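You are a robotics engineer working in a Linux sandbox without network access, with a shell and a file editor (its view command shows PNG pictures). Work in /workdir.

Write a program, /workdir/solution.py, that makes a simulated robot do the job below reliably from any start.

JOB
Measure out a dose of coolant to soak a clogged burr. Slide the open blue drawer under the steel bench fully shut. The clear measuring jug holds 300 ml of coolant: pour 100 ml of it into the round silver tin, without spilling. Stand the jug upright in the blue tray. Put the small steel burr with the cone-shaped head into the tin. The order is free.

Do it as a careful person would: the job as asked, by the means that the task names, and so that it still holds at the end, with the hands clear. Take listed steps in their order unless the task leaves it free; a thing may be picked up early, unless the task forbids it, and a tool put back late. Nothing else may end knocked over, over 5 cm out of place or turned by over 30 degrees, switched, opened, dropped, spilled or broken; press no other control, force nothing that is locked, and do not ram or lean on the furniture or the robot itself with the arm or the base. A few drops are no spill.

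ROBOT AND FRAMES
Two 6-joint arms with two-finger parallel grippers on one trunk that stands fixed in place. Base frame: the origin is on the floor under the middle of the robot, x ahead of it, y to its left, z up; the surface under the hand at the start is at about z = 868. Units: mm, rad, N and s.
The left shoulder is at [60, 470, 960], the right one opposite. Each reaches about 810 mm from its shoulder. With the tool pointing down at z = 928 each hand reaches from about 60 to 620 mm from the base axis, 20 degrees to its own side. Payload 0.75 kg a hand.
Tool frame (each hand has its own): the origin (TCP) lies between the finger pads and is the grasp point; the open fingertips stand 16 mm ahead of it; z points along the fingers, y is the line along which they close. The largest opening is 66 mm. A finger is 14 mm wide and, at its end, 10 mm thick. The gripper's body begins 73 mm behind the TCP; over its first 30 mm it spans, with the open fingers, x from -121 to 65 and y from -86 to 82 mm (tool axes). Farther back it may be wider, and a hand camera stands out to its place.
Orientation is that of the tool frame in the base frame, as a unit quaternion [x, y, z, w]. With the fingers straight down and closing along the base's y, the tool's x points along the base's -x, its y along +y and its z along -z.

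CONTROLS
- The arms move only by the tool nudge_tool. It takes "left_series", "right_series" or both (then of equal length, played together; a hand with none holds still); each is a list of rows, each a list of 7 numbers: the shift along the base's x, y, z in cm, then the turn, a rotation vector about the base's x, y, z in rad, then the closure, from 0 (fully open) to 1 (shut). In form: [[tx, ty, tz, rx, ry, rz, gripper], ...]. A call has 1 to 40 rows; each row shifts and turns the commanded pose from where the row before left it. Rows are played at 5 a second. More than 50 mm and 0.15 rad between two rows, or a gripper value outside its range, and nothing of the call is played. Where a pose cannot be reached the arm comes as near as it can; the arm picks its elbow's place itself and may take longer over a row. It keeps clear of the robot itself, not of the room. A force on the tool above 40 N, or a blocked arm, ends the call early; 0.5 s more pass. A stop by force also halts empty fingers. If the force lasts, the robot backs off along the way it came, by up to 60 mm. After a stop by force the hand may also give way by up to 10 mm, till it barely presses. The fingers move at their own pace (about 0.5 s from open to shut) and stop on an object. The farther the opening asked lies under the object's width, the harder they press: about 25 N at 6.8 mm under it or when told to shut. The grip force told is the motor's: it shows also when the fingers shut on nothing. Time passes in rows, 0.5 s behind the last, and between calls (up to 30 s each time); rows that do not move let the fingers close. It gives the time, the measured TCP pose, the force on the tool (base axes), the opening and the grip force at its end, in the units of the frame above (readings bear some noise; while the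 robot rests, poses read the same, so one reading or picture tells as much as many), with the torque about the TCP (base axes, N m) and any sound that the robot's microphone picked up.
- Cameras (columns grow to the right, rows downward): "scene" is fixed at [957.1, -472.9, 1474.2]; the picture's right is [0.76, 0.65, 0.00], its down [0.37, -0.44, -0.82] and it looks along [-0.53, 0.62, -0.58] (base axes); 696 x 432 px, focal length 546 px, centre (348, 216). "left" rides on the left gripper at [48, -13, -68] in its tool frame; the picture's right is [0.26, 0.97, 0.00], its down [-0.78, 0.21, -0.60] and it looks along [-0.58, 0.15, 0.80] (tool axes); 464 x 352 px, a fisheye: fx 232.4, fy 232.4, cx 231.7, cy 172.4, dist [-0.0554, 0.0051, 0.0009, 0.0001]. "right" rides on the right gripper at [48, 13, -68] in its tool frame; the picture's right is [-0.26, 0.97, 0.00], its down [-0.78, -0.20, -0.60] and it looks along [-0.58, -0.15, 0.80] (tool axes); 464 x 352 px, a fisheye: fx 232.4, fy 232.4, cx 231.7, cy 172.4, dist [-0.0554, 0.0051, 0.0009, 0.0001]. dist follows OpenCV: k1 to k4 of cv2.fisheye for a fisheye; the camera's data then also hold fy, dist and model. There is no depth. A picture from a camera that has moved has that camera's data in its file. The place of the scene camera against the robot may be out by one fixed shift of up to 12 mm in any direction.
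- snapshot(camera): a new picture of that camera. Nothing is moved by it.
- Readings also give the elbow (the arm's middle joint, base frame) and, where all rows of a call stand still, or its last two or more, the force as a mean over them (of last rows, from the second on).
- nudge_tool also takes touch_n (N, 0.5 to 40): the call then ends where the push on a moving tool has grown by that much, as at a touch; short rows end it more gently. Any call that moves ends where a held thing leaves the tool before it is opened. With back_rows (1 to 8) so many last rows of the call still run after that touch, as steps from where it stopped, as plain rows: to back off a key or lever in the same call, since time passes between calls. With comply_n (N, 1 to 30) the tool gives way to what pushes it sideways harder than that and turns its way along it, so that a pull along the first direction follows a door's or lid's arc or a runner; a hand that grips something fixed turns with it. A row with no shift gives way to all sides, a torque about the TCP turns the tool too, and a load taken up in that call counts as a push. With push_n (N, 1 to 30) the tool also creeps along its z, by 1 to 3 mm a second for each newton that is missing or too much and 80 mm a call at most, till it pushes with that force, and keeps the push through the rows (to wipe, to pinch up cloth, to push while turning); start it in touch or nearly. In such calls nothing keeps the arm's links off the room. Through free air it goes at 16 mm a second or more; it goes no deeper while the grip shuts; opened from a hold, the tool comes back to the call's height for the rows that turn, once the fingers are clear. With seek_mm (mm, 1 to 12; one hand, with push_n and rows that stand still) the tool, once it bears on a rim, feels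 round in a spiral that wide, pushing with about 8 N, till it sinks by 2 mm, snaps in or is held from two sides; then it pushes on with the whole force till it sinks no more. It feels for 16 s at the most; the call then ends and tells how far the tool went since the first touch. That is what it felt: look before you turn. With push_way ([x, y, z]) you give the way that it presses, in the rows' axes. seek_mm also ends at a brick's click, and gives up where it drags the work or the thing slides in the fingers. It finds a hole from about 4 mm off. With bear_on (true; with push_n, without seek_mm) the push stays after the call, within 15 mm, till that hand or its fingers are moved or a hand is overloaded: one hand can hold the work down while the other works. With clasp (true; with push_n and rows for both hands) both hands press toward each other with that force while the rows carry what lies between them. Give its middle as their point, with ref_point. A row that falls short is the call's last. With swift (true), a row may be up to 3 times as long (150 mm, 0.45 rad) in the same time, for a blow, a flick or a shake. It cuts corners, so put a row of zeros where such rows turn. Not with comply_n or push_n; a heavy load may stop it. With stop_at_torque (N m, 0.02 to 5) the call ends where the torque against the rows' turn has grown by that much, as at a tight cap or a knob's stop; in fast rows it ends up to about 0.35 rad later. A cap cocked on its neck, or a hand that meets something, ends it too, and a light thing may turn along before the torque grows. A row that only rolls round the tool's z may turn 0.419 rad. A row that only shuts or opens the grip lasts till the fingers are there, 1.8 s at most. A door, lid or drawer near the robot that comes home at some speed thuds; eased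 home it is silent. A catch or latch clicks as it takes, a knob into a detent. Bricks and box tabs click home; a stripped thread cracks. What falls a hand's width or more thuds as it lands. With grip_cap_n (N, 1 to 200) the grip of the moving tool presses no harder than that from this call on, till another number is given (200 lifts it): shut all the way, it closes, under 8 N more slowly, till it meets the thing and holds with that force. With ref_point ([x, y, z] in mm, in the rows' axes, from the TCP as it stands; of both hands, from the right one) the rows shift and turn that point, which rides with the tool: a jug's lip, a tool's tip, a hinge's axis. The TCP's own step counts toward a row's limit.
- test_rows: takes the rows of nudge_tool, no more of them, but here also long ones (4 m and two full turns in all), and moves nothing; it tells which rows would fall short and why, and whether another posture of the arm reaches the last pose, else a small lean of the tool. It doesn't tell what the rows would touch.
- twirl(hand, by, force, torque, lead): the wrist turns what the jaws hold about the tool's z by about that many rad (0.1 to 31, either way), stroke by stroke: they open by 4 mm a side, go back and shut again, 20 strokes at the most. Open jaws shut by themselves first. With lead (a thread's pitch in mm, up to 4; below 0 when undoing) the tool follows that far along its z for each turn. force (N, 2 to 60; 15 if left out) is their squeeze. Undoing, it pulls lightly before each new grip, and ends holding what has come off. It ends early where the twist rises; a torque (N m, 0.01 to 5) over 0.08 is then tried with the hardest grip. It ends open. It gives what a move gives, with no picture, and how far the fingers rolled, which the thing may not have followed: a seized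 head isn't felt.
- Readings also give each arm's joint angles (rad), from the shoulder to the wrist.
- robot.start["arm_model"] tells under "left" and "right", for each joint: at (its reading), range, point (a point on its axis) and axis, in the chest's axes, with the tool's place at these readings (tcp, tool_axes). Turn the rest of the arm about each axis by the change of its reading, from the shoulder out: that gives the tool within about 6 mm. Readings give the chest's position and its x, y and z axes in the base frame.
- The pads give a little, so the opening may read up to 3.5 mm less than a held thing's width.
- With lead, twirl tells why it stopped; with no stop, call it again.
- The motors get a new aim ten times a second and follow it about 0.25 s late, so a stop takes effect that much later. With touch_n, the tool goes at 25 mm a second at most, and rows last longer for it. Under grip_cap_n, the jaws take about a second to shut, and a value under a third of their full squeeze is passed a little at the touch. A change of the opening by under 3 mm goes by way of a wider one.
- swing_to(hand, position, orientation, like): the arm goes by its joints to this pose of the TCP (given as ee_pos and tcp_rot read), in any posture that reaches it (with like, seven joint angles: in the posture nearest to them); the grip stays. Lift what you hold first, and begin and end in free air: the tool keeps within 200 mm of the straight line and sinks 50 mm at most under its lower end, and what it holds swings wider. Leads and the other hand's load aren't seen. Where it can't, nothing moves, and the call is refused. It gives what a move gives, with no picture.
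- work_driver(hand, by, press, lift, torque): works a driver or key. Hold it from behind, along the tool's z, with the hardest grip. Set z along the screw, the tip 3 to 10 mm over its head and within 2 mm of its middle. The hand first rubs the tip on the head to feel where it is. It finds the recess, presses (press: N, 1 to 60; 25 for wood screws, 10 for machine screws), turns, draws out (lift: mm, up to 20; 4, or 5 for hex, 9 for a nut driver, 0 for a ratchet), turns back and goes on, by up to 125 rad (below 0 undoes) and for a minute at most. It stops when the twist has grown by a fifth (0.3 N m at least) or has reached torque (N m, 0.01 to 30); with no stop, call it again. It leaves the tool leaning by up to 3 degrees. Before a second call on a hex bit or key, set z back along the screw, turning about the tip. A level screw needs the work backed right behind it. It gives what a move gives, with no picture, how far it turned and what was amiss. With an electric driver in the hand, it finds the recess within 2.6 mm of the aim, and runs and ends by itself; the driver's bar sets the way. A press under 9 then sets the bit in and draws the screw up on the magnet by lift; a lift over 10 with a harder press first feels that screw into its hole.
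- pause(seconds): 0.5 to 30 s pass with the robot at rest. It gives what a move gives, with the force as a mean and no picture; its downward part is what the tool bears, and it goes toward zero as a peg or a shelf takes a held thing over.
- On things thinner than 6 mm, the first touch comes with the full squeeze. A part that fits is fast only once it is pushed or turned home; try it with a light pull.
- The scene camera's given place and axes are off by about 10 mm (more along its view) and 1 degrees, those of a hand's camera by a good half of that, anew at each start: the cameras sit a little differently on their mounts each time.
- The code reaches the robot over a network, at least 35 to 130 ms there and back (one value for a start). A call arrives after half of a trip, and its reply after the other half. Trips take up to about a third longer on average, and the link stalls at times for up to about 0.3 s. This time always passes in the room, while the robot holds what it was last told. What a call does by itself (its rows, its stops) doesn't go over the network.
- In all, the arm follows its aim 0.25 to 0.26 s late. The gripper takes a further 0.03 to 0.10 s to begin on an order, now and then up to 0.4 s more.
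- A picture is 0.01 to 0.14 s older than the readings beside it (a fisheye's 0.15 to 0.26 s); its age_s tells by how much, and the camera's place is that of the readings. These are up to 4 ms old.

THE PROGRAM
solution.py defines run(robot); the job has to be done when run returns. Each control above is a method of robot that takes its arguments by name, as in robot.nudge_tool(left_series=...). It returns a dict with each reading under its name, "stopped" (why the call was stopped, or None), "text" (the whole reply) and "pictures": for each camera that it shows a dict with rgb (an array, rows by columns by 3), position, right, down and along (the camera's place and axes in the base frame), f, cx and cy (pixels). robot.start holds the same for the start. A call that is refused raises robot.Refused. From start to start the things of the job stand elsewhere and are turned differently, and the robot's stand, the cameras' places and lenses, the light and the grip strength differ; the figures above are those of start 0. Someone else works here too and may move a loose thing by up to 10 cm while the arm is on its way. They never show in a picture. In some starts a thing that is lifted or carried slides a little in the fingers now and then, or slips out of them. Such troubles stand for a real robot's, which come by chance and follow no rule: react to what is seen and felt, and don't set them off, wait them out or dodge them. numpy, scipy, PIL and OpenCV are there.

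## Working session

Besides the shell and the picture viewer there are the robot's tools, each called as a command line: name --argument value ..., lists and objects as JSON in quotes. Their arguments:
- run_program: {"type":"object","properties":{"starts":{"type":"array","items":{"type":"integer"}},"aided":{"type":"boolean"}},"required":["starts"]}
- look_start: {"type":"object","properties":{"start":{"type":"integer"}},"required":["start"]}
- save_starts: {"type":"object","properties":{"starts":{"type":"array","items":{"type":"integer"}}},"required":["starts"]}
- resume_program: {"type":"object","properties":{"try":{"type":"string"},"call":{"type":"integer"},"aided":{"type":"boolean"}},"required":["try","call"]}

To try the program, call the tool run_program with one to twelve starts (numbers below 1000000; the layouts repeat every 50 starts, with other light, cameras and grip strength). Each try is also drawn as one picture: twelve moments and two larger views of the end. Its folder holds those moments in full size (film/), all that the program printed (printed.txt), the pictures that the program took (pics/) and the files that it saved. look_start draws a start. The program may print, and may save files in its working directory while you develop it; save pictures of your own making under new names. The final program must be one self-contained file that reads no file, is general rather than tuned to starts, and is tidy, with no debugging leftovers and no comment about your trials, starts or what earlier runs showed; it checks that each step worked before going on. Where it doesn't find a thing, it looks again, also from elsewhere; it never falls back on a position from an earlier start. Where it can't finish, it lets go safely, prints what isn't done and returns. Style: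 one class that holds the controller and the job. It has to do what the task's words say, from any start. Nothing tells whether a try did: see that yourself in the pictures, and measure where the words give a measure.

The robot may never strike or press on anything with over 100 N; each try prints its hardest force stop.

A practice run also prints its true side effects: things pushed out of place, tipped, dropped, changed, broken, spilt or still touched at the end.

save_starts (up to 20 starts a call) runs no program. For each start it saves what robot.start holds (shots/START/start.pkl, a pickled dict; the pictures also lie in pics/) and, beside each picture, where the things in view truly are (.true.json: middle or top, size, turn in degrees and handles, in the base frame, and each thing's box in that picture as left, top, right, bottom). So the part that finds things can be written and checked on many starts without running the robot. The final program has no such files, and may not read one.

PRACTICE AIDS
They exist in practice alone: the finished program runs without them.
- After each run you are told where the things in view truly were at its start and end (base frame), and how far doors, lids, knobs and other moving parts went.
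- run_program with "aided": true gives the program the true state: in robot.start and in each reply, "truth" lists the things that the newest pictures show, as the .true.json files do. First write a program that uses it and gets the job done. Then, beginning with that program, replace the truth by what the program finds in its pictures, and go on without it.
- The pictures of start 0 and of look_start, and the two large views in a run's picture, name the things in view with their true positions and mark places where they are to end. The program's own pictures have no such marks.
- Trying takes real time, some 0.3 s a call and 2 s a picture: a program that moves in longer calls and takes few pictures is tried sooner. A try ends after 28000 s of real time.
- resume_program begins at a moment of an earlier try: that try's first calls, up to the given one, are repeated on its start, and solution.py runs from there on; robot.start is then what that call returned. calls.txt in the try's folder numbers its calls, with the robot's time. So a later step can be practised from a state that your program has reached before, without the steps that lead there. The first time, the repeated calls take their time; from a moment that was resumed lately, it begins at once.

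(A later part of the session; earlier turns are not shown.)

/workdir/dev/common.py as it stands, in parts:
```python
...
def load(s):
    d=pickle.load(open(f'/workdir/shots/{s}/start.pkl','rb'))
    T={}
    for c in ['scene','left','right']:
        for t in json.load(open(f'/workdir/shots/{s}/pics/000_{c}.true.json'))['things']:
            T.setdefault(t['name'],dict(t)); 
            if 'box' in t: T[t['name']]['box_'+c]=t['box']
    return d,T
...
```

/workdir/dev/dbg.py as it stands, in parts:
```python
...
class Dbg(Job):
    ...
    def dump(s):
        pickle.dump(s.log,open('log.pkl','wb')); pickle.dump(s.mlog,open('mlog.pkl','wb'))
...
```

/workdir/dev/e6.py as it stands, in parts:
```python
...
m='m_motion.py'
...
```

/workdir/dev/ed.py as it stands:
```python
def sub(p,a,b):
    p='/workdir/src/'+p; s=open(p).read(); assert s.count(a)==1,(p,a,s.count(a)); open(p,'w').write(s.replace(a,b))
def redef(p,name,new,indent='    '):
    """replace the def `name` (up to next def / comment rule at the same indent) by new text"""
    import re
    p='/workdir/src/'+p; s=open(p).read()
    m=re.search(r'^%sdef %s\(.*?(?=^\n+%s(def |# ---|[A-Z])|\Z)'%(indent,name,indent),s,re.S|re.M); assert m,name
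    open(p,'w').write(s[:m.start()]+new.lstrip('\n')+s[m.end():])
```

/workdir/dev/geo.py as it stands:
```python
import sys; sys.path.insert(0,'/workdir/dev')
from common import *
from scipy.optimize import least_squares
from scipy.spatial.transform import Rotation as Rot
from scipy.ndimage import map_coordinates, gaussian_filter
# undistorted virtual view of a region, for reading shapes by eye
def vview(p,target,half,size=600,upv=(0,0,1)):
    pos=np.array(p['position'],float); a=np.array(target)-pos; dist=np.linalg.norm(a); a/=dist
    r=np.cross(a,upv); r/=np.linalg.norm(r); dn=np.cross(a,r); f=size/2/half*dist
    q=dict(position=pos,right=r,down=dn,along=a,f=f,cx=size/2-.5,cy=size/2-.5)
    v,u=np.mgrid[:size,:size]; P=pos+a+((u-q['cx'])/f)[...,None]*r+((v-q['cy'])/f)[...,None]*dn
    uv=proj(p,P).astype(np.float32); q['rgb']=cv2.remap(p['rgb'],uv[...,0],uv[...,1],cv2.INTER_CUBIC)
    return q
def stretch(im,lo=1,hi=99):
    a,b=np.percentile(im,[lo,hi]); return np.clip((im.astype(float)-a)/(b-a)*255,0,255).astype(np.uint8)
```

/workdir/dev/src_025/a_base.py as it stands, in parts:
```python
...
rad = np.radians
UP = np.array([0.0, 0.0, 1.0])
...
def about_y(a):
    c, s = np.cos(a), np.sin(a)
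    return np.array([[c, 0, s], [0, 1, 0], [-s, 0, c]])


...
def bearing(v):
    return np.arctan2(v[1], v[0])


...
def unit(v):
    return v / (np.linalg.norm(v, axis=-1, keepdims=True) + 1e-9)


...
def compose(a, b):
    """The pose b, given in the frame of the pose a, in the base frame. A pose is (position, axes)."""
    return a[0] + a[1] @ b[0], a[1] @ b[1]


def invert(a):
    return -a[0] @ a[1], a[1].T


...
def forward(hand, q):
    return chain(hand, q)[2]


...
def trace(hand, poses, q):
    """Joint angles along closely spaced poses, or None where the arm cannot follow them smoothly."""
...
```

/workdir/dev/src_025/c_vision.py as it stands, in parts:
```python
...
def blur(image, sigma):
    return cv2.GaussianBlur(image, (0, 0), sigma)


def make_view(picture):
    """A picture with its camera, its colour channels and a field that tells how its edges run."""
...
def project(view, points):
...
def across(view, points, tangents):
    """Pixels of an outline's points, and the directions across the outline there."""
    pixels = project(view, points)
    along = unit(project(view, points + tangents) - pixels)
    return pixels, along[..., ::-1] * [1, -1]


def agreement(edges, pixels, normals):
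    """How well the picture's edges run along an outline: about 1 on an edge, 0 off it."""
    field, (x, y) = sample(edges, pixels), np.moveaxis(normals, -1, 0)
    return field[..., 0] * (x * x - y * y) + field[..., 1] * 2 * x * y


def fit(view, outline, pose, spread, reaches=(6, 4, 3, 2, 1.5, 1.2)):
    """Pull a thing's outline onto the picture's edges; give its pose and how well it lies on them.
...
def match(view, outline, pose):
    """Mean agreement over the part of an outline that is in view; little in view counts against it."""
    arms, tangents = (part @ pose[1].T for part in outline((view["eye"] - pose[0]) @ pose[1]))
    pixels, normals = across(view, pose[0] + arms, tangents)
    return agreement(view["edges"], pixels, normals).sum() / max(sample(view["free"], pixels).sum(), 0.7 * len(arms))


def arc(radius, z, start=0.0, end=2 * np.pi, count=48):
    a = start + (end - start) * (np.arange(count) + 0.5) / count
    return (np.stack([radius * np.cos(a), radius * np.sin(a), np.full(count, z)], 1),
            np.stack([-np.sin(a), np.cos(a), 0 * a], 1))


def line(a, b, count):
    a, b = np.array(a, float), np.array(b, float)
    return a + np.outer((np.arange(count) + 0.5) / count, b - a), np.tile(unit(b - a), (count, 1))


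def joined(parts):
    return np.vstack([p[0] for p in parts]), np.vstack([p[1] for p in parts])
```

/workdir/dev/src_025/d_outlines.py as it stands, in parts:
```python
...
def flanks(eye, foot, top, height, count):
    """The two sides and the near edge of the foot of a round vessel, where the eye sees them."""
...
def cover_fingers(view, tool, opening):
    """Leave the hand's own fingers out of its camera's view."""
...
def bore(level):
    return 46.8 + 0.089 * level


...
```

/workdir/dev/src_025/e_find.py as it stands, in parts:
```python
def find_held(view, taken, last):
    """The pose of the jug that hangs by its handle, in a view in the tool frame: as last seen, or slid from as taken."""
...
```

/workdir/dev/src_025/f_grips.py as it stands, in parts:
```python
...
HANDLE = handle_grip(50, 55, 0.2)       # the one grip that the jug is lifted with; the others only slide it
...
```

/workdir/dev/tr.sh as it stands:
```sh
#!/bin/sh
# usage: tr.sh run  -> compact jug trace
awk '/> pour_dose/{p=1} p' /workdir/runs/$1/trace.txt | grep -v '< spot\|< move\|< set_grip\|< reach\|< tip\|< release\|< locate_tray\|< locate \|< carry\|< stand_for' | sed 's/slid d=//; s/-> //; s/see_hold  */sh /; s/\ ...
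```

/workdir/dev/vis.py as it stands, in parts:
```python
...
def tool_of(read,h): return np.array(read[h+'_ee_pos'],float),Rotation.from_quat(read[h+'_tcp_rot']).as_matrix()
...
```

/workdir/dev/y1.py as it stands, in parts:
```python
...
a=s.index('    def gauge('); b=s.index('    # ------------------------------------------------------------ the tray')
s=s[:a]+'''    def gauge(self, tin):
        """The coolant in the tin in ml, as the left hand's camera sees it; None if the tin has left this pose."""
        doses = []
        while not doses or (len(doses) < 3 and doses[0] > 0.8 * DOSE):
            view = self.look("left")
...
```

View /workdir/dev/a.png

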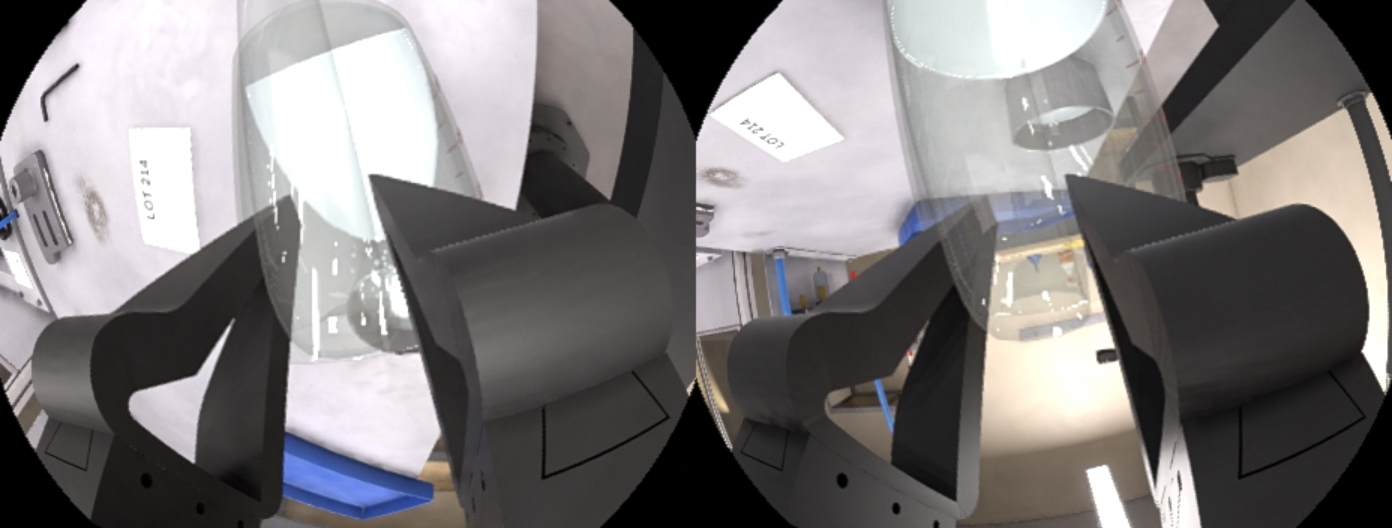

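```bash
cd /workdir; n=$(grep -n '! see_hold' runs/026_start6/trace.txt | head -1 | cut -d: -f1); sed -n "$((n-3)),$((n+26))p" runs/026_start6/trace.txt | sed 's/\. / /g; s/\.\]/]/g; s/  */ /g; s/< move .right,//; s/-> None//' | cut -c1-250; grep -c . /dev/null; grep -h '! see_hold' runs/02[2-6]*/trace.txt | sed 's/\. / /g; s/\.\]/]/g; s/  */ /g; s/see_hold the jug has slid far in the fingers//; s/w=.*TRUE/TRUE/' | cut -c1-200; grep -l '! see_hold' runs/02[2-6]*/trace.txt
```

```text
126 253.5 < reach [right,[ 0.6 0.5 1.3 0.9 0.9 -1.4],60]  p=[485 -57 971] e=[-1 2 1] r=[-0 0 0.1] w=65.8 F=[-15.0, -10.9, 0.2] q3=77
127 255.9 < reach [right,[ 0.6 0.6 1.3 0.9 0.8 -1.4],30]  p=[488 -29 942] e=[ 0 -1 -2] r=[ 0.2 -0.1 -0.3] w=65.8 F=[-15.4, -13.3, 1.2] q3=73
128 257.3 < set_grip [right,0]  p=[488 -28 943] e=[ 0 -0 -1] r=[ 0.4 -0 -0.4] w=21.7 F=[-16.1, -11.8, 1.6]
130 257.3 ! see_hold the jug has slid far in the fingers sc=0.16 slid d=[ 0 -0 -2.1] r=[-0 -0 -0] est [492 27 952] ([493 40 880] yaw-94 tilt0.4) w=21.7 b=12.2 q3=73 F=[-16.1, -11.8, 1.6] TRUE [490.0, 22.0, 953.0] y-95.0 t0 f880.0
130 257.3 ! take_jug the jug has slid far in the fingers sc=0.16 slid d=[ 0 -0 -2.1] r=[-0 -0 -0] est [492 27 952] ([493 40 880] yaw-94 tilt0.4) w=21.7 b=12.2 q3=73 F=[-16.1, -11.8, 1.6] TRUE [490.0, 22.0, 953.0] y-95.0 t0 f880.0
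130 257.3 ! pour_dose the jug has slid far in the fingers 
130 257.3 > recover []
132 259.6 > stand_down []
133 261.2 ([498 -11 943] yaw-94 tilt129.6),40]  p=[500 -10 946] e=[1 1 3] r=[ 0.9 0.2 -0.2] w=21.7 F=[-20.3, -14.9, -3.9]
133 261.2 > put_jug [([504 58 880] yaw-94 tilt0.0)]
134 261.9 ([499 -10 946] yaw-94 tilt130.0),30]  p=[499 -9 947] e=[1 2 2] r=[ 0.5 0.2 -0.2] w=21.7 F=[-12.5, -10.3, -5.1]
135 262.9 ([499 -10 942] yaw-94 tilt130.0),20]  p=[500 -7 946] e=[1 3 5] r=[ 0.9 -0.3 -0.5] w=21.7 F=[6.8, 2.6, 2.5]
136 264.1 ([499 -10 938] yaw-94 tilt130.0),20]  p=[500 -7 946] e=[2 3 8] r=[ 1.1 -0.1 -0.5] w=21.7 F=[5.4, 1.6, 7.0]
138 266.4 < set_grip [right,66]  p=[500 -8 944] e=[-0 -1 -1] r=[-0.3 -0.1 -0.1] w=65.6 F=[8.1, 3.5, 0.6]
139 268.2 < reach [right,[ 0.6 0.6 1.2 0.9 0.9 -1.4],50]  p=[496 -39 967] e=[-2 -1 -4] r=[-0.2 0.5 -0 ] w=65.6 F=[17.9, 14.4, -1.8] q3=71
140 270.0 < reach [right,[ 0.5 0.5 1.3 0.9 0.9 -1.4],50]  p=[494 -70 996] e=[-1 -0 0] r=[-0.2 -0.3 0.1] w=65.6 F=[17.1, 12.1, -1.5] q3=75
141 270.9 < set_grip [right,66]  p=[494 -70 996] e=[-1 -1 0] r=[-0.2 -0.3 0.1] w=65.6 F=[17.0, 11.8, -1.4]
141 270.9 < release [([504 58 880] yaw-94 tilt0.0)]  TRUE [502.0, 41.0, 952.0] y-96.0 t0 f880.0
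141 270.9 < put_jug  TRUE [502.0, 41.0, 952.0] y-96.0 t0 f880.0
141 270.9 < stand_down  
141 270.9 < recover  
141 270.9 > pour_dose []
144 276.7 < spot [right,view,jug] -> True 
144 276.7 < spot [right,view,tin] -> True 
144 276.7 locate jug [9.2 7.4 0 ] 0 tin [5.7 7 0 ] tray [ 2 10] 0 off [-2 -0.3 0.6 2.5 2 1.9] [-1.1 0.1 -0.6 3.9 -0.9 2.1]
144 276.7 < locate [right,[jug,tin]]  None
144 276.7 < best_grip [right] -> [left,gripr45/40] 
145 285.4 > take_jug [left,gripr45/40]
151 292.4 < last_look [left] -> ([507 62 878] yaw-93 tilt0.6) 
152 293.7 < set_grip [left,36]  p=[ 417 94 1030] e=[2 0 3] r=[-0.2 -0.7 -0 ] w=36.1 F=[-4.7, 3.8, -3.1]
0
 95 180.0 ! see_hold the fingers have not got the jug TRUE [657.0, -17.0, 952.0] y-85.0 t0 f880.0
 89 178.3 !  sc=0.27 slid d=[0 0 0] r=[0 0 0] est [501 11 953] ([504 24 881] yaw-98 tilt0.3) TRUE [497.0, 6.0, 953.0] y-98.0 t0 f880.0
230 397.0 !  sc=0.34 slid d=[ 1.3 -0.7 12.6] r=[-0.2 23.6 0.5] est [ 472 -234 1009] ([ 475 -247 937] yaw-79 tilt20.5) TRUE [473.0, -250.0, 971.0] y-80.0 t22 f871.0
130 257.3 !  sc=0.16 slid d=[ 0 -0 -2.1] r=[-0 -0 -0] est [492 27 952] ([493 40 880] yaw-94 tilt0.4) TRUE [490.0, 22.0, 953.0] y-95.0 t0 f880.0
runs/024_start19/trace.txt
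runs/025_start6/trace.txt
runs/026_start10/trace.txt
runs/026_start6/trace.txt
```

```bash
cd /workdir; grep -h 'see_hold' runs/02[3-6]*/trace.txt | grep -v '~' | grep -o 'sc=[0-9.]*' | cut -c4- | sort -n | awk '{a[NR]=$1} END{print NR; for(i=1;i<=25;i++) printf "%s ",a[i]; print ""; print a[int(NR*0.05)],a[int(NR/2)]}'; grep 'see_hold' runs/02[3-6]*/trace.txt | grep -v '~' | grep 'sc=0.[34][0-9]' | awk -F'sc=' '$2+0<0.44' | sed 's/\. / /g; s/\.\]/]/g; s/  */ /g; s/runs.//; s/.trace.txt//; s/w=.*TRUE/TRUE/' | cut -c1-220 | head -20
```

```text
939
0.00 0.00 0.00 0.00 0.00 0.00 0.00 0.00 0.00 0.00 0.00 0.00 0.00 0.00 0.00 0.00 0.00 0.00 0.00 0.00 0.00 0.00 0.00 0.00 0.00 
0.00 0.63
026_start10:153 290.1 < see_hold [] -> False sc=0.42 slid d=[ 2.7 -0.6 -3.2] r=[ 0.1 5.2 -0.3] est [ 476 -226 999] ([ 475 -210 927] yaw-80 tilt2.5) TRUE [475.0, -225.0, 954.0] y-81.0 t2 f878.0
026_start10:160 301.0 < see_hold [] -> True sc=0.43 slid d=[ 7.7 -0.6 17.1] r=[ 0.2 11.6 -0.4] est [ 473 -235 986] ([ 490 -280 930] yaw-83 tilt50.5) TRUE [478.0, -251.0, 977.0] y-84.0 t43 f859.0
026_start10:184 332.2 < see_hold [] -> False sc=0.42 slid d=[ 9.7 -0.8 19.1] r=[ 0.4 11.9 -0.4] est [ 466 -213 1005] ([ 484 -257 949] yaw-83 tilt51.1) TRUE [470.0, -228.0, 999.0] y-84.0 t43 f880.0
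026_start10:208 362.7 < see_hold [] -> False sc=0.42 slid d=[ 9.7 -0.8 19.1] r=[ 0.4 11.9 -0.4] est [ 463 -205 1002] ([ 483 -256 952] yaw-85 tilt57.6) TRUE [468.0, -221.0, 998.0] y-85.0 t50 f877.0
026_start10:226 383.2 < see_hold [] -> True sc=0.43 slid d=[ 4 -0.3 16.7] r=[ 0.1 2.5 -0.3] est [ 461 -205 1001] ([ 481 -256 952] yaw-83 tilt58.3) TRUE [470.0, -229.0, 985.0] y-87.0 t59 f866.0
026_start10:230 397.0 ! see_hold the jug has slid far in the fingers sc=0.34 slid d=[ 1.3 -0.7 12.6] r=[-0.2 23.6 0.5] est [ 472 -234 1009] ([ 475 -247 937] yaw-79 tilt20.5) TRUE [473.0, -250.0, 971.0] y-80.0 t22 f871.0
026_start17:154 251.7 < see_hold [] -> True sc=0.39 slid d=[-0.2 -0.4 -6.8] r=[-0 1 0.4] est [427 2 982] ([440 2 909] yaw-179 tilt0.4) TRUE [419.0, -6.0, 971.0] y180.0 t1 f897.0
026_start17:156 252.9 < see_hold [] -> False sc=0.39 slid d=[-0.2 -0.4 -6.8] r=[-0 1 0.4] est [427 3 985] ([441 3 912] yaw-179 tilt0.7) TRUE [419.0, -5.0, 973.0] y180.0 t1 f899.0
026_start17:160 272.1 < see_hold [] -> False sc=0.37 slid d=[-0.2 -0.4 -6.8] r=[-0 1 0.4] est [ 522 -226 979] ([ 522 -213 907] yaw-95 tilt1.2) TRUE [511.0, -231.0, 971.0] y-96.0 t4 f894.0
026_start17:162 274.6 < see_hold [] -> False sc=0.42 slid d=[-0.2 -0.4 -6.8] r=[-0 1 0.4] est [ 523 -227 1025] ([ 523 -214 952] yaw-95 tilt0.8) TRUE [513.0, -232.0, 1016.0] y-95.0 t3 f939.0
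026_start17:164 276.3 < see_hold [] -> True sc=0.41 slid d=[ 4.8 -2.3 -2.3] r=[0 0.6 0.6] est [ 502 -249 1018] ([ 500 -236 945] yaw-88 tilt1.2) TRUE [489.0, -259.0, 1013.0] y-88.0 t3 f936.0
```

```bash
cd /workdir; dev/tr.sh 026_start10 200 | sed -n '/^14[0-9] /,/^230/p' | grep -v gauge | cut -c1-200;  dev/tr.sh 026_start17 200 | sed -n '/^14[0-9] /,/^17[0-9]/p' | cut -c1-200; python - <<'E'
import pickle,numpy as np,cv2
ims=[]
for s,ns in ((10,(149,151,153,160,184)),(17,(150,152,154,160))):
    L=pickle.load(open('runs/026_start%d/log.pkl'%s,'rb'))
    for e in L:
        if e['n'] in ns and e['hold']:
            im=e['pic']['rgb'].copy(); cv2.putText(im,'%d/%d'%(s,e['n']),(5,20),0,0.6,(255,255,0),2); ims.append(im)
while len(ims)%3: ims.append(0*ims[0])
cv2.imwrite('dev/a.png',np.vstack([np.hstack(ims[k:k+3]) for k in range(0,len(ims),3)])[...,::-1])
E
```

```text
140 274.9 < sh [] True sc=0.65 [ 2.6 -0.8 0.4] r=[-0 -1.3 0.2] est [ 526 -252 952] y-126 t1.5 w=21.7 b=8.3 q3=118 F=[-13, -1.7, 0.1] TRUE [521, -258, 953] y-128.0 t0 f880.0
140 274.9 < take_jug None sc=0.65 [ 2.6 -0.8 0.4] r=[-0 -1.3 0.2] est [ 526 -252 952] y-126 t1.5 w=21.7 b=8.3 q3=118 F=[-13, -1.7, 0.1] TRUE [521, -258, 953] y-128.0 t0 f880.0
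141 276.1 > carry [([ 468 -215 880] yaw-78 tilt0.0)]
143 278.3 < sh [] True sc=0.68 [ 2.3 -0.4 15.3] r=[ 0.1 8.3 -0.1] est [ 524 -253 970] y-126 t7.9 w=23.2 b=8.0 q3=115 F=[0.9, 2.1, -8.5] TRUE [522, -255, 953] y-128.0 t0 f880.0
145 281.8 < sh [] True sc=0.52 [ 3.4 -0.5 -2 ] r=[-0.1 6.1 -0.7] est [ 534 -234 1000] y-125 t2.3 w=21.6 b=8.3 q3=116 F=[-2.2, 1.2, 0.7] TRUE [531, -237, 954] y-127.0 t2 f877.0
147 283.4 < sh [] False sc=0.52 [ 3.4 -0.5 -2 ] r=[-0.1 6.1 -0.7] est [ 535 -235 1000] y-126 t2.5 w=21.6 b=8.3 q3=117 F=[1.3, 0.4, 11.7] TRUE [532, -238, 954] y-128.0 t3 f877.0
149 288.1 < sh [] True sc=0.47 [ 2.7 -0.6 -3.2] r=[ 0.1 5.2 -0.3] est [ 476 -226 1000] y-79 t2.6 w=21.6 b=9.6 q3=89 F=[-12.8, -3.9, 6] TRUE [474, -226, 954] y-81.0 t2 f878.0
151 289.1 < sh [] False sc=0.46 [ 2.7 -0.6 -3.2] r=[ 0.1 5.2 -0.3] est [ 476 -226 999] y-80 t2.5 w=21.6 b=9.6 q3=89 F=[11.1, -4, 15.8] TRUE [475, -226, 954] y-81.0 t2 f878.0
153 290.1 < sh [] False sc=0.42 [ 2.7 -0.6 -3.2] r=[ 0.1 5.2 -0.3] est [ 476 -226 999] y-80 t2.5 w=21.6 b=9.6 q3=89 F=[-2.2, -5.2, 12.9] TRUE [475, -225, 954] y-81.0 t2 f878.0
156 294.9 > instalments [1.92,0.14,([430 -99 878] yaw-0 tilt0.6)]
160 301.0 < sh [] True sc=0.43 [ 7.7 -0.6 17.1] r=[ 0.2 11.6 -0.4] est [ 473 -235 986] y-83 t50.5 w=21.6 b=9.3 q3=75 F=[4.2, 2.4, 0.5] TRUE [478, -251, 977] y-84.0 t43 f859.0
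168 312.1 < sh [] False sc=0.46 [ 7.7 -0.6 17.1] r=[ 0.2 11.6 -0.4] est [ 466 -213 1006] y-83 t50.1 w=21.6 b=9.3 q3=71 F=[18.3, 8.8, 2.8] TRUE [471, -228, 997] y-84.0 t42 f878.0
176 322.3 < sh [] True sc=0.47 [ 9.7 -0.8 19.1] r=[ 0.4 11.9 -0.4] est [ 466 -211 1002] y-83 t52.8 w=21.6 b=9.4 q3=71 F=[17.9, 9.8, 1.5] TRUE [471, -227, 996] y-84.0 t45 f877.0
184 332.2 < sh [] False sc=0.42 [ 9.7 -0.8 19.1] r=[ 0.4 11.9 -0.4] est [ 466 -213 1005] y-83 t51.1 w=21.6 b=9.3 q3=71 F=[18.2, 8.6, 1.8] TRUE [470, -228, 999] y-84.0 t43 f880.0
192 342.5 < sh [] False sc=0.48 [ 9.7 -0.8 19.1] r=[ 0.4 11.9 -0.4] est [ 465 -210 1004] y-84 t53.2 w=21.6 b=9.4 q3=70 F=[17.5, 9.8, 2.6] TRUE [470, -226, 999] y-84.0 t45 f879.0
200 352.6 < sh [] False sc=0.47 [ 9.7 -0.8 19.1] r=[ 0.4 11.9 -0.4] est [ 465 -208 1003] y-84 t55.5 w=21.6 b=9.4 q3=69 F=[18.1, 9.4, 3.1] TRUE [469, -223, 999] y-85.0 t47 f878.0
208 362.7 < sh [] False sc=0.42 [ 9.7 -0.8 19.1] r=[ 0.4 11.9 -0.4] est [ 463 -205 1002] y-85 t57.6 w=21.6 b=9.4 q3=69 F=[18.8, 10.4, 2.8] TRUE [468, -221, 998] y-85.0 t50 f877.0
216 372.9 < sh [] True sc=0.44 [ 1.6 -0.9 16.4] r=[0.1 2.3 0.5] est [ 460 -196 1015] y-84 t50.6 w=21.6 b=9.5 q3=68 F=[17, 10.6, 2.5] TRUE [467, -219, 999] y-86.0 t52 f879.0
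226 383.2 < sh [] True sc=0.43 [ 4 -0.3 16.7] r=[ 0.1 2.5 -0.3] est [ 461 -205 1001] y-83 t58.3 w=21.6 b=9.7 q3=66 F=[14.7, 11.3, 1.5] TRUE [470, -229, 985] y-87.0 t59 f866.0
227 389.1 < instalments None 
227 389.1 < pour_dose None 
227 389.1 > stow_jug []
227 389.1 > stand_for [left]
228 393.6 > carry [([452 70 880] yaw-168 tilt0.0)]
230 397.0 ! sh the jug has slid far in the fingers sc=0.34 [ 1.3 -0.7 12.6] r=[-0.2 23.6 0.5] est [ 472 -234 1009] y-79 t20.5 w=21.6 b=9.0 q3=82 F=[1.1, 0.8, -12] TRUE [473, -250, 971] y-80.0 t22 f871
140 234.8 > take_jug [right,griph50/0]
144 241.0 < last_look [right] ([428 3 884] yaw178 tilt0.4) 
151 249.1 < sh [] True sc=0.46 [ 0 -0.1 -6.8] r=[0 0.6 0.1] est [424 6 964] y-178 t0.5 w=21.8 b=11.4 q3=77 F=[-3.7, -8.4, 2.5] TRUE [416, -2, 952] y-179.0 t0 f880.0
151 249.1 < take_jug None sc=0.46 [ 0 -0.1 -6.8] r=[0 0.6 0.1] est [424 6 964] y-178 t0.5 w=21.8 b=11.4 q3=77 F=[-3.7, -8.4, 2.5] TRUE [416, -2, 952] y-179.0 t0 f880.0
152 250.3 > carry [([ 450 -307 880] yaw-72 tilt0.0)]
154 251.7 < sh [] True sc=0.39 [-0.2 -0.4 -6.8] r=[-0 1 0.4] est [427 2 982] y-179 t0.4 w=21.8 b=11.4 q3=76 F=[1.1, 1.6, -13.7] TRUE [419, -6, 971] y180.0 t1 f897.0
156 252.9 < sh [] False sc=0.39 [-0.2 -0.4 -6.8] r=[-0 1 0.4] est [427 3 985] y-179 t0.7 w=21.8 b=11.4 q3=76 F=[2.9, 10.2, -9.6] TRUE [419, -5, 973] y180.0 t1 f899.0
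160 272.1 < sh [] False sc=0.37 [-0.2 -0.4 -6.8] r=[-0 1 0.4] est [ 522 -226 979] y-95 t1.2 w=21.8 b=9.9 q3=90 F=[-14.4, 0.1, -4.7] TRUE [511, -231, 971] y-96.0 t4 f894.0
162 274.6 < sh [] False sc=0.42 [-0.2 -0.4 -6.8] r=[-0 1 0.4] est [ 523 -227 1025] y-95 t0.8 w=21.8 b=9.8 q3=86 F=[4.1, -0.2, -13.9] TRUE [513, -232, 1016] y-95.0 t3 f939.0
164 276.3 < sh [] True sc=0.41 [ 4.8 -2.3 -2.3] r=[0 0.6 0.6] est [ 502 -249 1018] y-88 t1.2 w=21.8 b=9.6 q3=85 F=[-17.8, 1.8, -5.9] TRUE [489, -259, 1013] y-88.0 t3 f936.0
166 278.8 < sh [] False sc=0.50 [ 4.8 -2.3 -2.3] r=[0 0.6 0.6] est [ 501 -250 978] y-88 t1.3 w=21.8 b=9.7 q3=89 F=[1.4, -0.8, 1.6] TRUE [488, -260, 975] y-88.0 t3 f898.0
168 282.4 < sh [] False sc=0.49 [ 4.8 -2.3 -2.3] r=[0 0.6 0.6] est [ 450 -321 981] y-72 t1.3 w=21.8 b=9.3 q3=85 F=[18.2, -2, -8.7] TRUE [438, -330, 979] y-72.0 t3 f901.0
171 288.1 < gauge [([ 415 -193 879] yaw-0 tilt1.1)] 0.00 sc=0.49 [ 4.8 -2.3 -2.3] r=[0 0.6 0.6] est [ 448 -321 982] y-71 t1.3 w=21.8 b=9.3 q3=85 F=[14.2, -1.7, -8.8] TRUE [437, -330, 980] y-72.0 t3 f9
```

View /workdir/dev/a.png

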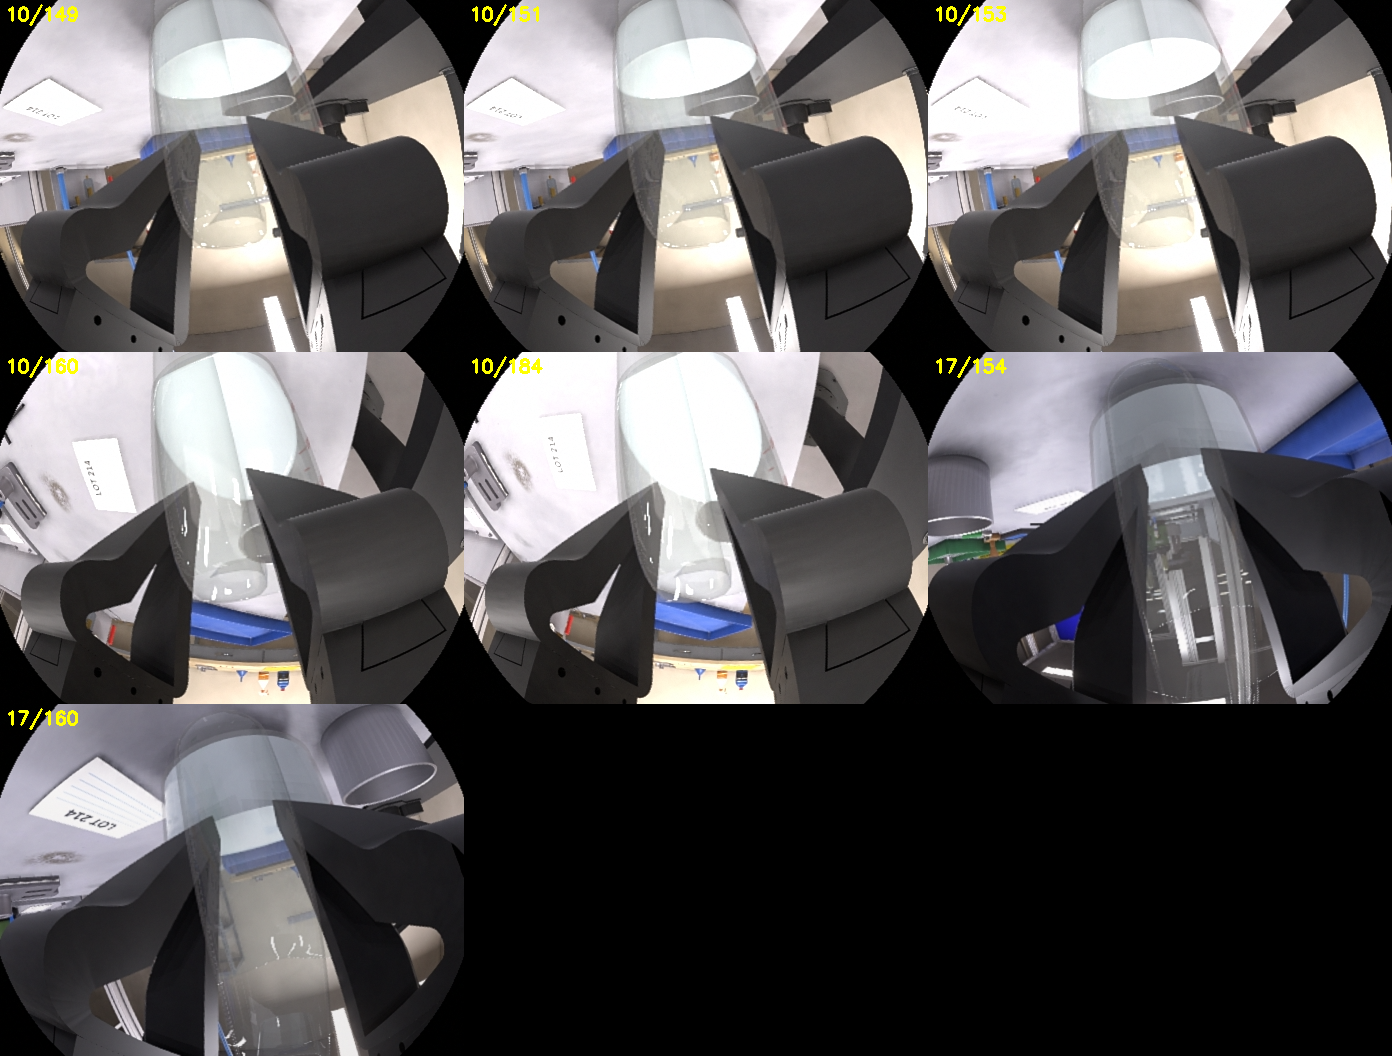

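```bash
cd /workdir/dev; cat > h0.py <<'E'
from vis import *
import glob,re
out=[]
for r in sorted(glob.glob('/workdir/runs/02[3-6]_*')):
    try: L=pickle.load(open(r+'/log.pkl','rb')); M=pickle.load(open(r+'/mlog.pkl','rb'))
    except Exception as e: print(r,e); continue
    k=0
    for e in L:
        H=e.get('hold')
        if not H or H[0]!=e['cam'] or np.linalg.norm(H[2][0]-HANDLE.held[0])>1e-3 or e['mount'][H[0]] is None: continue
        h=H[0]; ms=[m for m in M if m['hand']==h and m['n']<=e['n']]
        if not ms or not ms[-1]['load'][1] and e['tag']!='take_jug': continue
        rd=tool_of(e['read'],h); v=make_view(e['pic']); cam=compose(invert(rd),(v['eye'],v['axes'].T))
        w=max([m['load'][1] for m in ms[-1:]]+[0]) or (3. if any(x['tag']=='instalments' and x['n']<e['n'] for x in L) else 4.)
        if e['tag']=='instalments':
            g=[float(x.group(2)) for x in re.finditer(r'^ *(\d+) .*< gauge .*?-> ([\d.]+)',open(r+'/trace.txt').read(),re.M) if int(x.group(1))<=e['n']]
            w=4-(g[-1] if g else 0)/100
        out.append(dict(run=r[-11:].lstrip('s/'),n=e['n'],tag=e['tag'],pic=e['pic'],cam=(cam[0]+cam[1]@e['mount'][h],cam[1]),tool=forward(h,ms[-1]['q']),last=H[1],width=e['read'][h+'_grip_width'],vol=(w-1)*100,T=e['T']['measuring jug']))
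print(len(out)); pickle.dump(out,open('/tmp/held.pkl','wb'))
E
python h0.py; cat > h1.py <<'E'
from vis import *
from multiprocessing import Pool
import time
cv2.setNumThreads(1)
S=pickle.load(open('/tmp/held.pkl','rb'))
def view_of(s):
    v=make_view(s['pic']); v.update(eye=s['cam'][0],axes=s['cam'][1].T); cover_fingers(v,(np.zeros(3),np.eye(3)),s['width']); return v
def errs(s,seen):
    j=compose(s['tool'],seen); c=compose(j,(np.array([13,0,72.5]),np.eye(3)))[0]
    return np.r_[c-s['T']['centre'],np.degrees(np.arccos(np.clip(j[1][2,2],-1,1)))-s['T']['tilt']]
def one(k):
    s=S[k]; v=view_of(s)
    try: seen,sc=find_held(v,HANDLE.held,s['last'],s['tool'][1][2],s['vol'])
    except TypeError: seen,sc=find_held(v,HANDLE.held,s['last'])
    return np.r_[k,sc,errs(s,seen),invert(seen)[0]-invert(HANDLE.held)[0]],seen
if __name__=='__main__':
    step=int(sys.argv[2]) if len(sys.argv)>2 else 1
    ks=[k for k,s in enumerate(S) if k%step==0 or (s['run']=='026_start10' and 140<s['n']<235)]
    t=time.time()
    with Pool(2) as p: R=p.map(one,ks)
    pickle.dump(R,open('/tmp/%s.pkl'%sys.argv[1],'wb')); A=np.array([r[0] for r in R])
    runs=np.array([S[int(k)]['run'] for k in A[:,0]])
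    print(len(A),'%.2fs each'%((time.time()-t)*2/len(A)),'score pct',np.percentile(A[:,1],[0,1,5,50]).round(2).tolist(),'|dz| pct',np.percentile(abs(A[:,4]),[50,90,99]),'|dtilt|',np.percentile(abs(A[:,5]),[50,90,99]))
    for a in A[(abs(A[:,4])>11)|(abs(A[:,5])>5)|(A[:,1]<0.36)|(a0:=(A[:,8]>20))][:45]:
        s=S[int(a[0])]; print(int(a[0]),s['run'],s['n'],s['tag'],'sc%.2f'%a[1],'err',a[2:6],'slid',a[6:],'t',s['T']['tilt'])
E
python h1.py old 3
```

```text
846
293 0.22s each score pct [0.16, 0.35, 0.47, 0.62] |dz| pct [ 1.6  4.4 44.5] |dtilt| [0.5 1.2 8.3]
375 025_start6 89 take_jug sc0.26 err [ 4.5  6.8 10.4  3.8] slid [ 4.5 -1.6 -7.4] t 0
379 026_start10 143 carry sc0.67 err [ 2.2  3.8 15.5  8.4] slid [ 3.4  0.4 15.5] t 0
380 026_start10 145 carry sc0.51 err [ 2.   3.5 46.5  0.2] slid [ 3.   0.2 -2.5] t 2
381 026_start10 147 carry sc0.51 err [ 2.   3.9 46.5 -0.6] slid [ 3.2  0.5 -2.7] t 3
382 026_start10 149 carry sc0.45 err [ 1.2 -0.1 45.7  0. ] slid [ 2.9 -0.9 -3.8] t 2
383 026_start10 151 carry sc0.48 err [ 0.5 -5.5 43.7 -0.6] slid [-2.6  1.2 -3.5] t 2
384 026_start10 153 carry sc0.47 err [ 0.4 -8.4 44.4  1.2] slid [-4.   1.8 -2.4] t 2
385 026_start10 160 instalments sc0.45 err [-5.  20.6 16.2 -0.2] slid [ 4.2 -0.3 17.2] t 43
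386 026_start10 168 instalments sc0.43 err [-5.4 15.8  7.3  8.2] slid [ 9.   0.1 17.3] t 42
387 026_start10 176 instalments sc0.45 err [-5.3 16.5  5.2  8.2] slid [10.1 -0.2 18.3] t 45
388 026_start10 184 instalments sc0.42 err [-6.  19.9 14.7  0.4] slid [ 4.4  0.  17.3] t 43
389 026_start10 192 instalments sc0.47 err [-4.5 15.7  3.8  8.8] slid [10.7 -0.4 19. ] t 45
390 026_start10 200 instalments sc0.46 err [-5.5 16.1  3.5  8.4] slid [10.3 -0.1 18.8] t 47
391 026_start10 208 instalments sc0.48 err [-7.7 22.1 14.9 -1.2] slid [ 3.1 -0.3 16.4] t 50
392 026_start10 216 instalments sc0.46 err [-7.5 22.6 11.1  0.8] slid [ 4.7 -0.1 17.6] t 52
393 026_start10 226 instalments sc0.43 err [-9.1 23.7 12.9  0.7] slid [ 6.1 -0.  16.7] t 59
394 026_start10 230 carry sc0.36 err [-2.  15.9 39.4 -1.2] slid [ 1.3  0.1 11.3] t 22
513 026_start17 166 carry sc0.33 err [13.6 10.6  2.5 -1.6] slid [ 5.8 -3.1 -1. ] t 3
771 026_start6 130 take_jug sc0.16 err [ 4.4 14.4 -2.1  8. ] slid [  8.6  -1.4 -10.2] t 0
```

```bash
cd /workdir/dev; cp -r ../src src_026; cat > e_tmp.py <<'E'
from ed import *
redef('d_outlines.py','held_outline','''
JUG_INSIDE = np.array([p for p in np.mgrid[-58:59:4, -58:59:4, 4:144:4].reshape(3, -1).T if np.hypot(*p[:2]) < bore(p[2])])


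def waterline(up, volume):
    """Where so many ml meet the wall of a jug, in whose frame up is given."""
    level = np.quantile(JUG_INSIDE @ up, volume * 1000 / 4 ** 3 / len(JUG_INSIDE))
    out = arc(1, 0, count=60)[0]
    z = (level - bore(0) * out @ up) / (up[2] + 0.089 * out @ up)
    points = bore(z)[:, None] * out + np.outer(z, UP)
    return points[z > 3], unit(np.gradient(points, axis=0))[z > 3]


def held_outline(eye, surface):
    """What the camera of the hand that holds the handle sees of the jug: its foot, the handle's end and the coolant."""
    facing, half = bearing(eye), np.arccos(49.2 / np.hypot(eye[0], eye[1]))
    middle, size = np.array([91.8, 0, 40.7]), np.array([5.4, 11.6, 12.7])
    sight = (eye - middle) / size
    side, angle = unit(np.cross(sight, UP)), np.linspace(0, np.pi, 30)[:, None]
    around = np.cos(angle) * side + np.sin(angle) * np.cross(unit(sight), side)
    end = middle + size * (sight / (sight @ sight) + np.sqrt(1 - 1 / (sight @ sight)) * around)
    return joined([*(arc(r, z, facing - half, facing + half, 30) for r, z in ((49.2, 0), (47.7, 3.6))),
                   *flanks(eye, 49.2, 55.2, 90, 16)[:2], (end, unit(np.gradient(end, axis=0))),
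                   *(line(point, point + [1.9, 0, 26], 10) for point in end[[0, -1]]), surface])
''',indent='')
E
python e_tmp.py; cat > h2.py <<'E'
from h1 import *
def true_pose(s):
    T=s['T']; j=compose(s['tool'],s['last']); ax=j[1]
    # keep estimated azimuth of tilt, impose the true tilt about the jug's y
    best=min((abs(np.degrees(np.arccos((ax@about_y(rad(a)))[2,2]))-T['tilt'])+abs(a)*0.02,a) for a in np.arange(-25,25,.5))[1]
    ax=ax@about_y(rad(best)); return compose(invert(s['tool']),(np.array(T['centre'])-ax@[13,0,72.5]+[4,5,0],ax))
ims=[]
for k in map(int,sys.argv[2:]):
    s=S[k]; v=view_of(s)
    if sys.argv[1]=='t': p=true_pose(s); sc=0
    else: r=one(k); p=r[1]; sc=r[0][1]
    sf=waterline(s['tool'][1][2]@p[1],s['vol']); P=held_outline((v['eye']-p[0])@p[1],sf)[0]
    im=cv2.resize(s['pic']['rgb'],None,fx=1.5,fy=1.5)
    for u in project(v,p[0]+P@p[1].T): cv2.circle(im,tuple(((u+.5)*1.5).astype(int)),1,(255,0,0),-1)
    im=im[:400,110:570].copy(); cv2.putText(im,'%d %.2f %s'%(k,sc,(invert(p)[0]-invert(HANDLE.held)[0]).round()),(5,390),0,0.55,(255,255,0),2); ims.append(im)
while len(ims)%3: ims.append(0*ims[0])
cv2.imwrite('a.png',np.vstack([np.hstack(ims[k:k+3]) for k in range(0,len(ims),3)])[...,::-1])
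E
python h2.py t 378 379 380 382 386 393 394 513 30
```

```text
(no output)
```

View /workdir/dev/a.png

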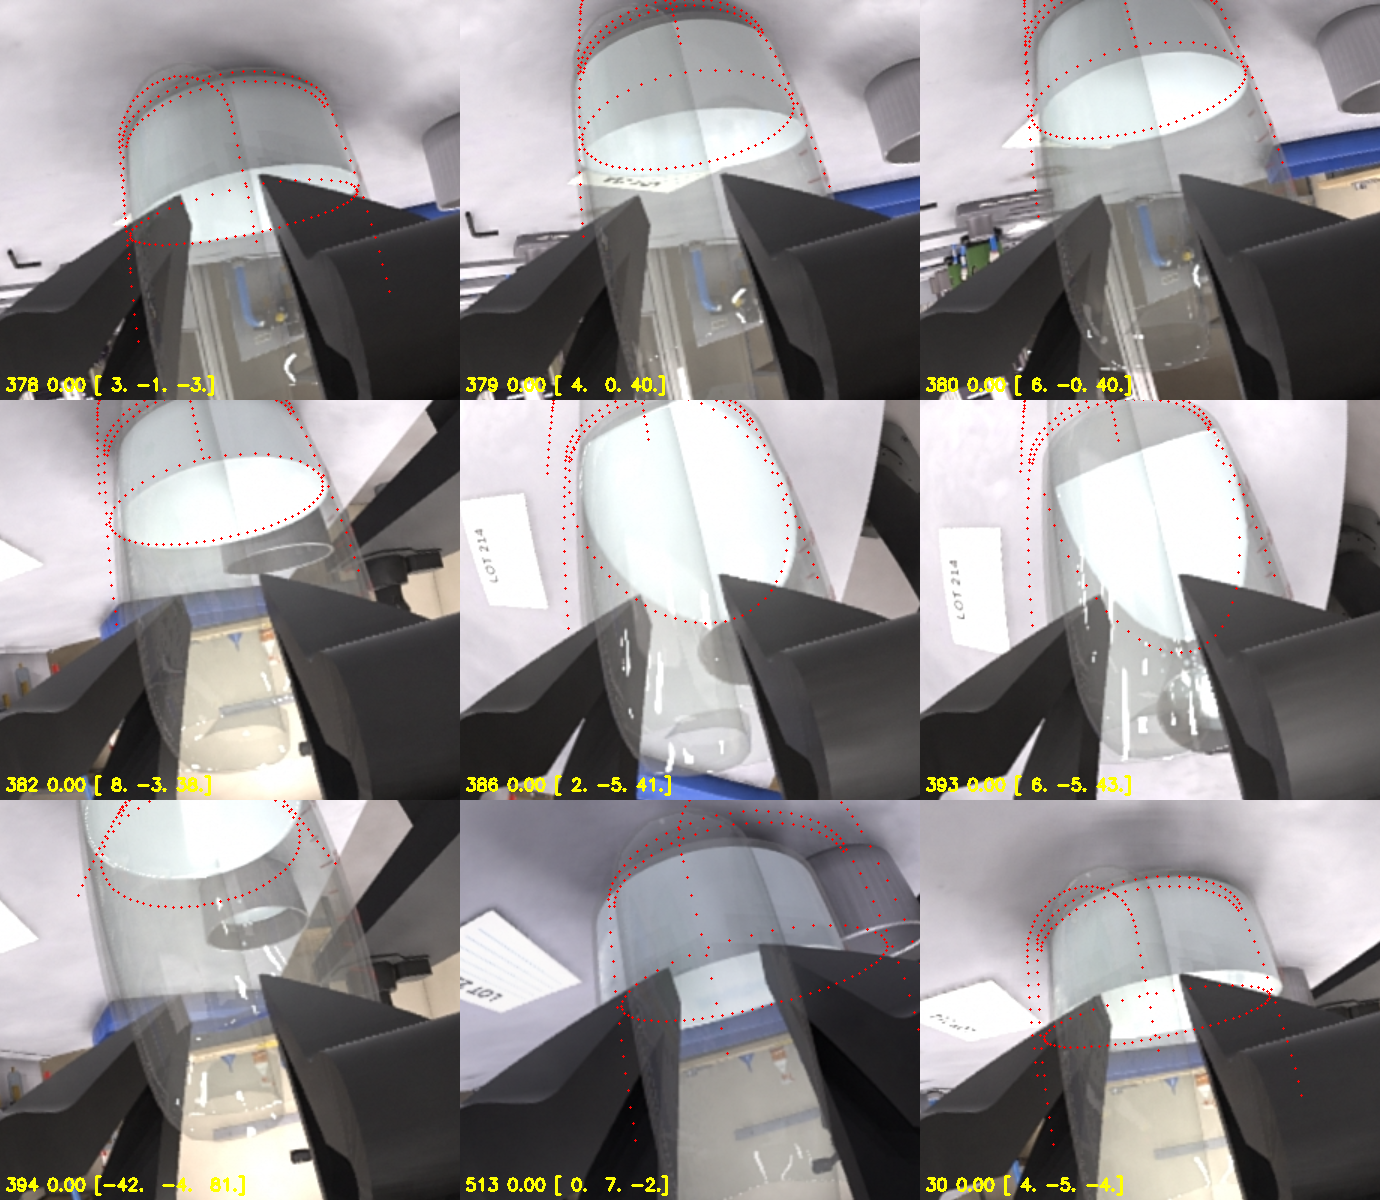

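```bash
cd /workdir/dev; cat > e_tmp.py <<'E'
from ed import *
redef('e_find.py','find_held','''
def find_held(view, taken, last, up, volume):
    """The pose of the jug that hangs by its handle, in a view in the tool frame: as last seen, or slid from as taken."""
    def outline_for(axes):
        surface = waterline(up @ axes, volume)
        return lambda eye: held_outline(eye, surface)

    tips, edges, guesses = compose(taken, (np.array([56, 0, 55]), np.eye(3)))[0], blur(view["edges"], 1.2), []
    shifts = np.mgrid[-8:9:2, -1.5:2:1.5, -12:12:1.5].reshape(3, -1).T
    for axes in (taken[1] @ about_y(-pitch) for pitch in rad(np.arange(-4, 31, 2))):
        outline = outline_for(axes)
        for foot in (tips - axes @ [51 + height / 11, 0, height] for height in (56, 80, 104)):
            points, tangents = (part @ axes.T for part in outline((view["eye"] - foot) @ axes))
            feet = foot + shifts @ axes.T
            score = agreement(edges, *across(view, feet[:, None] + points, tangents)).mean(1)
            guesses.append((feet[score.argmax()], axes, outline))
    guesses.sort(key=lambda guess: -match(dict(view, edges=edges), guess[2], guess[:2]))
    fits = [fit(view, outline, (foot, axes), np.array([3, 1.5, 3, 0.015, 0.04, 0.015]), (3, 2, 1.5, 1.2))
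            for foot, axes, outline in [(*last, outline_for(last[1])), *guesses[:6]]]
    best = max(fits, key=lambda pair: pair[1])
    return fits[0] if fits[0][1] > best[1] - 0.04 else best
''',indent='')
E
python e_tmp.py; python h1.py new 3
```

```text
293 0.76s each score pct [0.3, 0.32, 0.49, 0.61] |dz| pct [1.6 4.5 6.7] |dtilt| [0.7 2.7 6. ]
375 025_start6 89 take_jug sc0.32 err [ 3.8  6.2 -1.8  2.3] slid [ 2.4 -0.7 -1.5] t 0
379 026_start10 143 carry sc0.51 err [ 2.4  4.  15.2  8.6] slid [ 3.8  0.3 15.6] t 0
380 026_start10 145 carry sc0.71 err [ 5.1  7.9  1.6 -0.2] slid [ 6.9  0.2 42.2] t 2
381 026_start10 147 carry sc0.71 err [ 5.7  8.2  1.4 -1.2] slid [ 7.3  0.3 42. ] t 3
382 026_start10 149 carry sc0.70 err [1.3 2.6 1.7 2.5] slid [ 2.6  0.3 42.8] t 2
383 026_start10 151 carry sc0.71 err [0.7 2.4 0.8 2.3] slid [ 2.5  0.2 42.8] t 2
384 026_start10 153 carry sc0.71 err [0.1 3.2 0.5 0.8] slid [ 5.3  0.3 41.6] t 2
385 026_start10 160 instalments sc0.65 err [-0.7  6.7 -2.3 -1.9] slid [ 5.   0.7 42.4] t 43
386 026_start10 168 instalments sc0.66 err [-1.3  7.1 -4.7  0.9] slid [ 8.3  0.1 40.8] t 42
387 026_start10 176 instalments sc0.69 err [-1.6  8.2 -3.9  0.5] slid [ 8.2 -0.3 40. ] t 45
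388 026_start10 184 instalments sc0.66 err [-0.9  7.2 -5.   0.3] slid [ 7.7  0.3 41.2] t 43
389 026_start10 192 instalments sc0.68 err [-1.1  7.1 -4.3  1.1] slid [ 7.9 -0.1 40.2] t 45
390 026_start10 200 instalments sc0.68 err [-1.8  7.  -4.9  1.1] slid [ 8.   0.2 40.1] t 47
391 026_start10 208 instalments sc0.62 err [-1.2  6.2 -5.8 -1.1] slid [ 7.4 -0.1 42.9] t 50
392 026_start10 216 instalments sc0.61 err [-1.7  8.7 -4.7  1.4] slid [ 8.6 -0.3 38.5] t 52
393 026_start10 226 instalments sc0.71 err [-0.7  5.  -6.2 -1.7] slid [10.7 -0.3 46.8] t 59
394 026_start10 230 carry sc0.41 err [-0.7  5.8  3.4 -1.7] slid [ 4.3  0.9 49. ] t 22
507 026_start17 151 take_jug sc0.37 err [16.5 12.5  4.9 10.2] slid [  7.3   2.  -11.1] t 0
510 026_start17 160 carry sc0.32 err [12.5 13.9  2.2  3.5] slid [ 7.5 -1.3 -8.9] t 4
513 026_start17 166 carry sc0.31 err [10.5 12.9  1.5  5.1] slid [ 6.6 -0.2 -9.3] t 3
561 026_start19 195 carry sc0.54 err [-2.4 11.9  5.8  5.9] slid [ 4.3 -0.1 -6.7] t 0
771 026_start6 130 take_jug sc0.30 err [ 4.7 10.3  0.8  6.8] slid [  4.6  -1.9 -11.2] t 0
```

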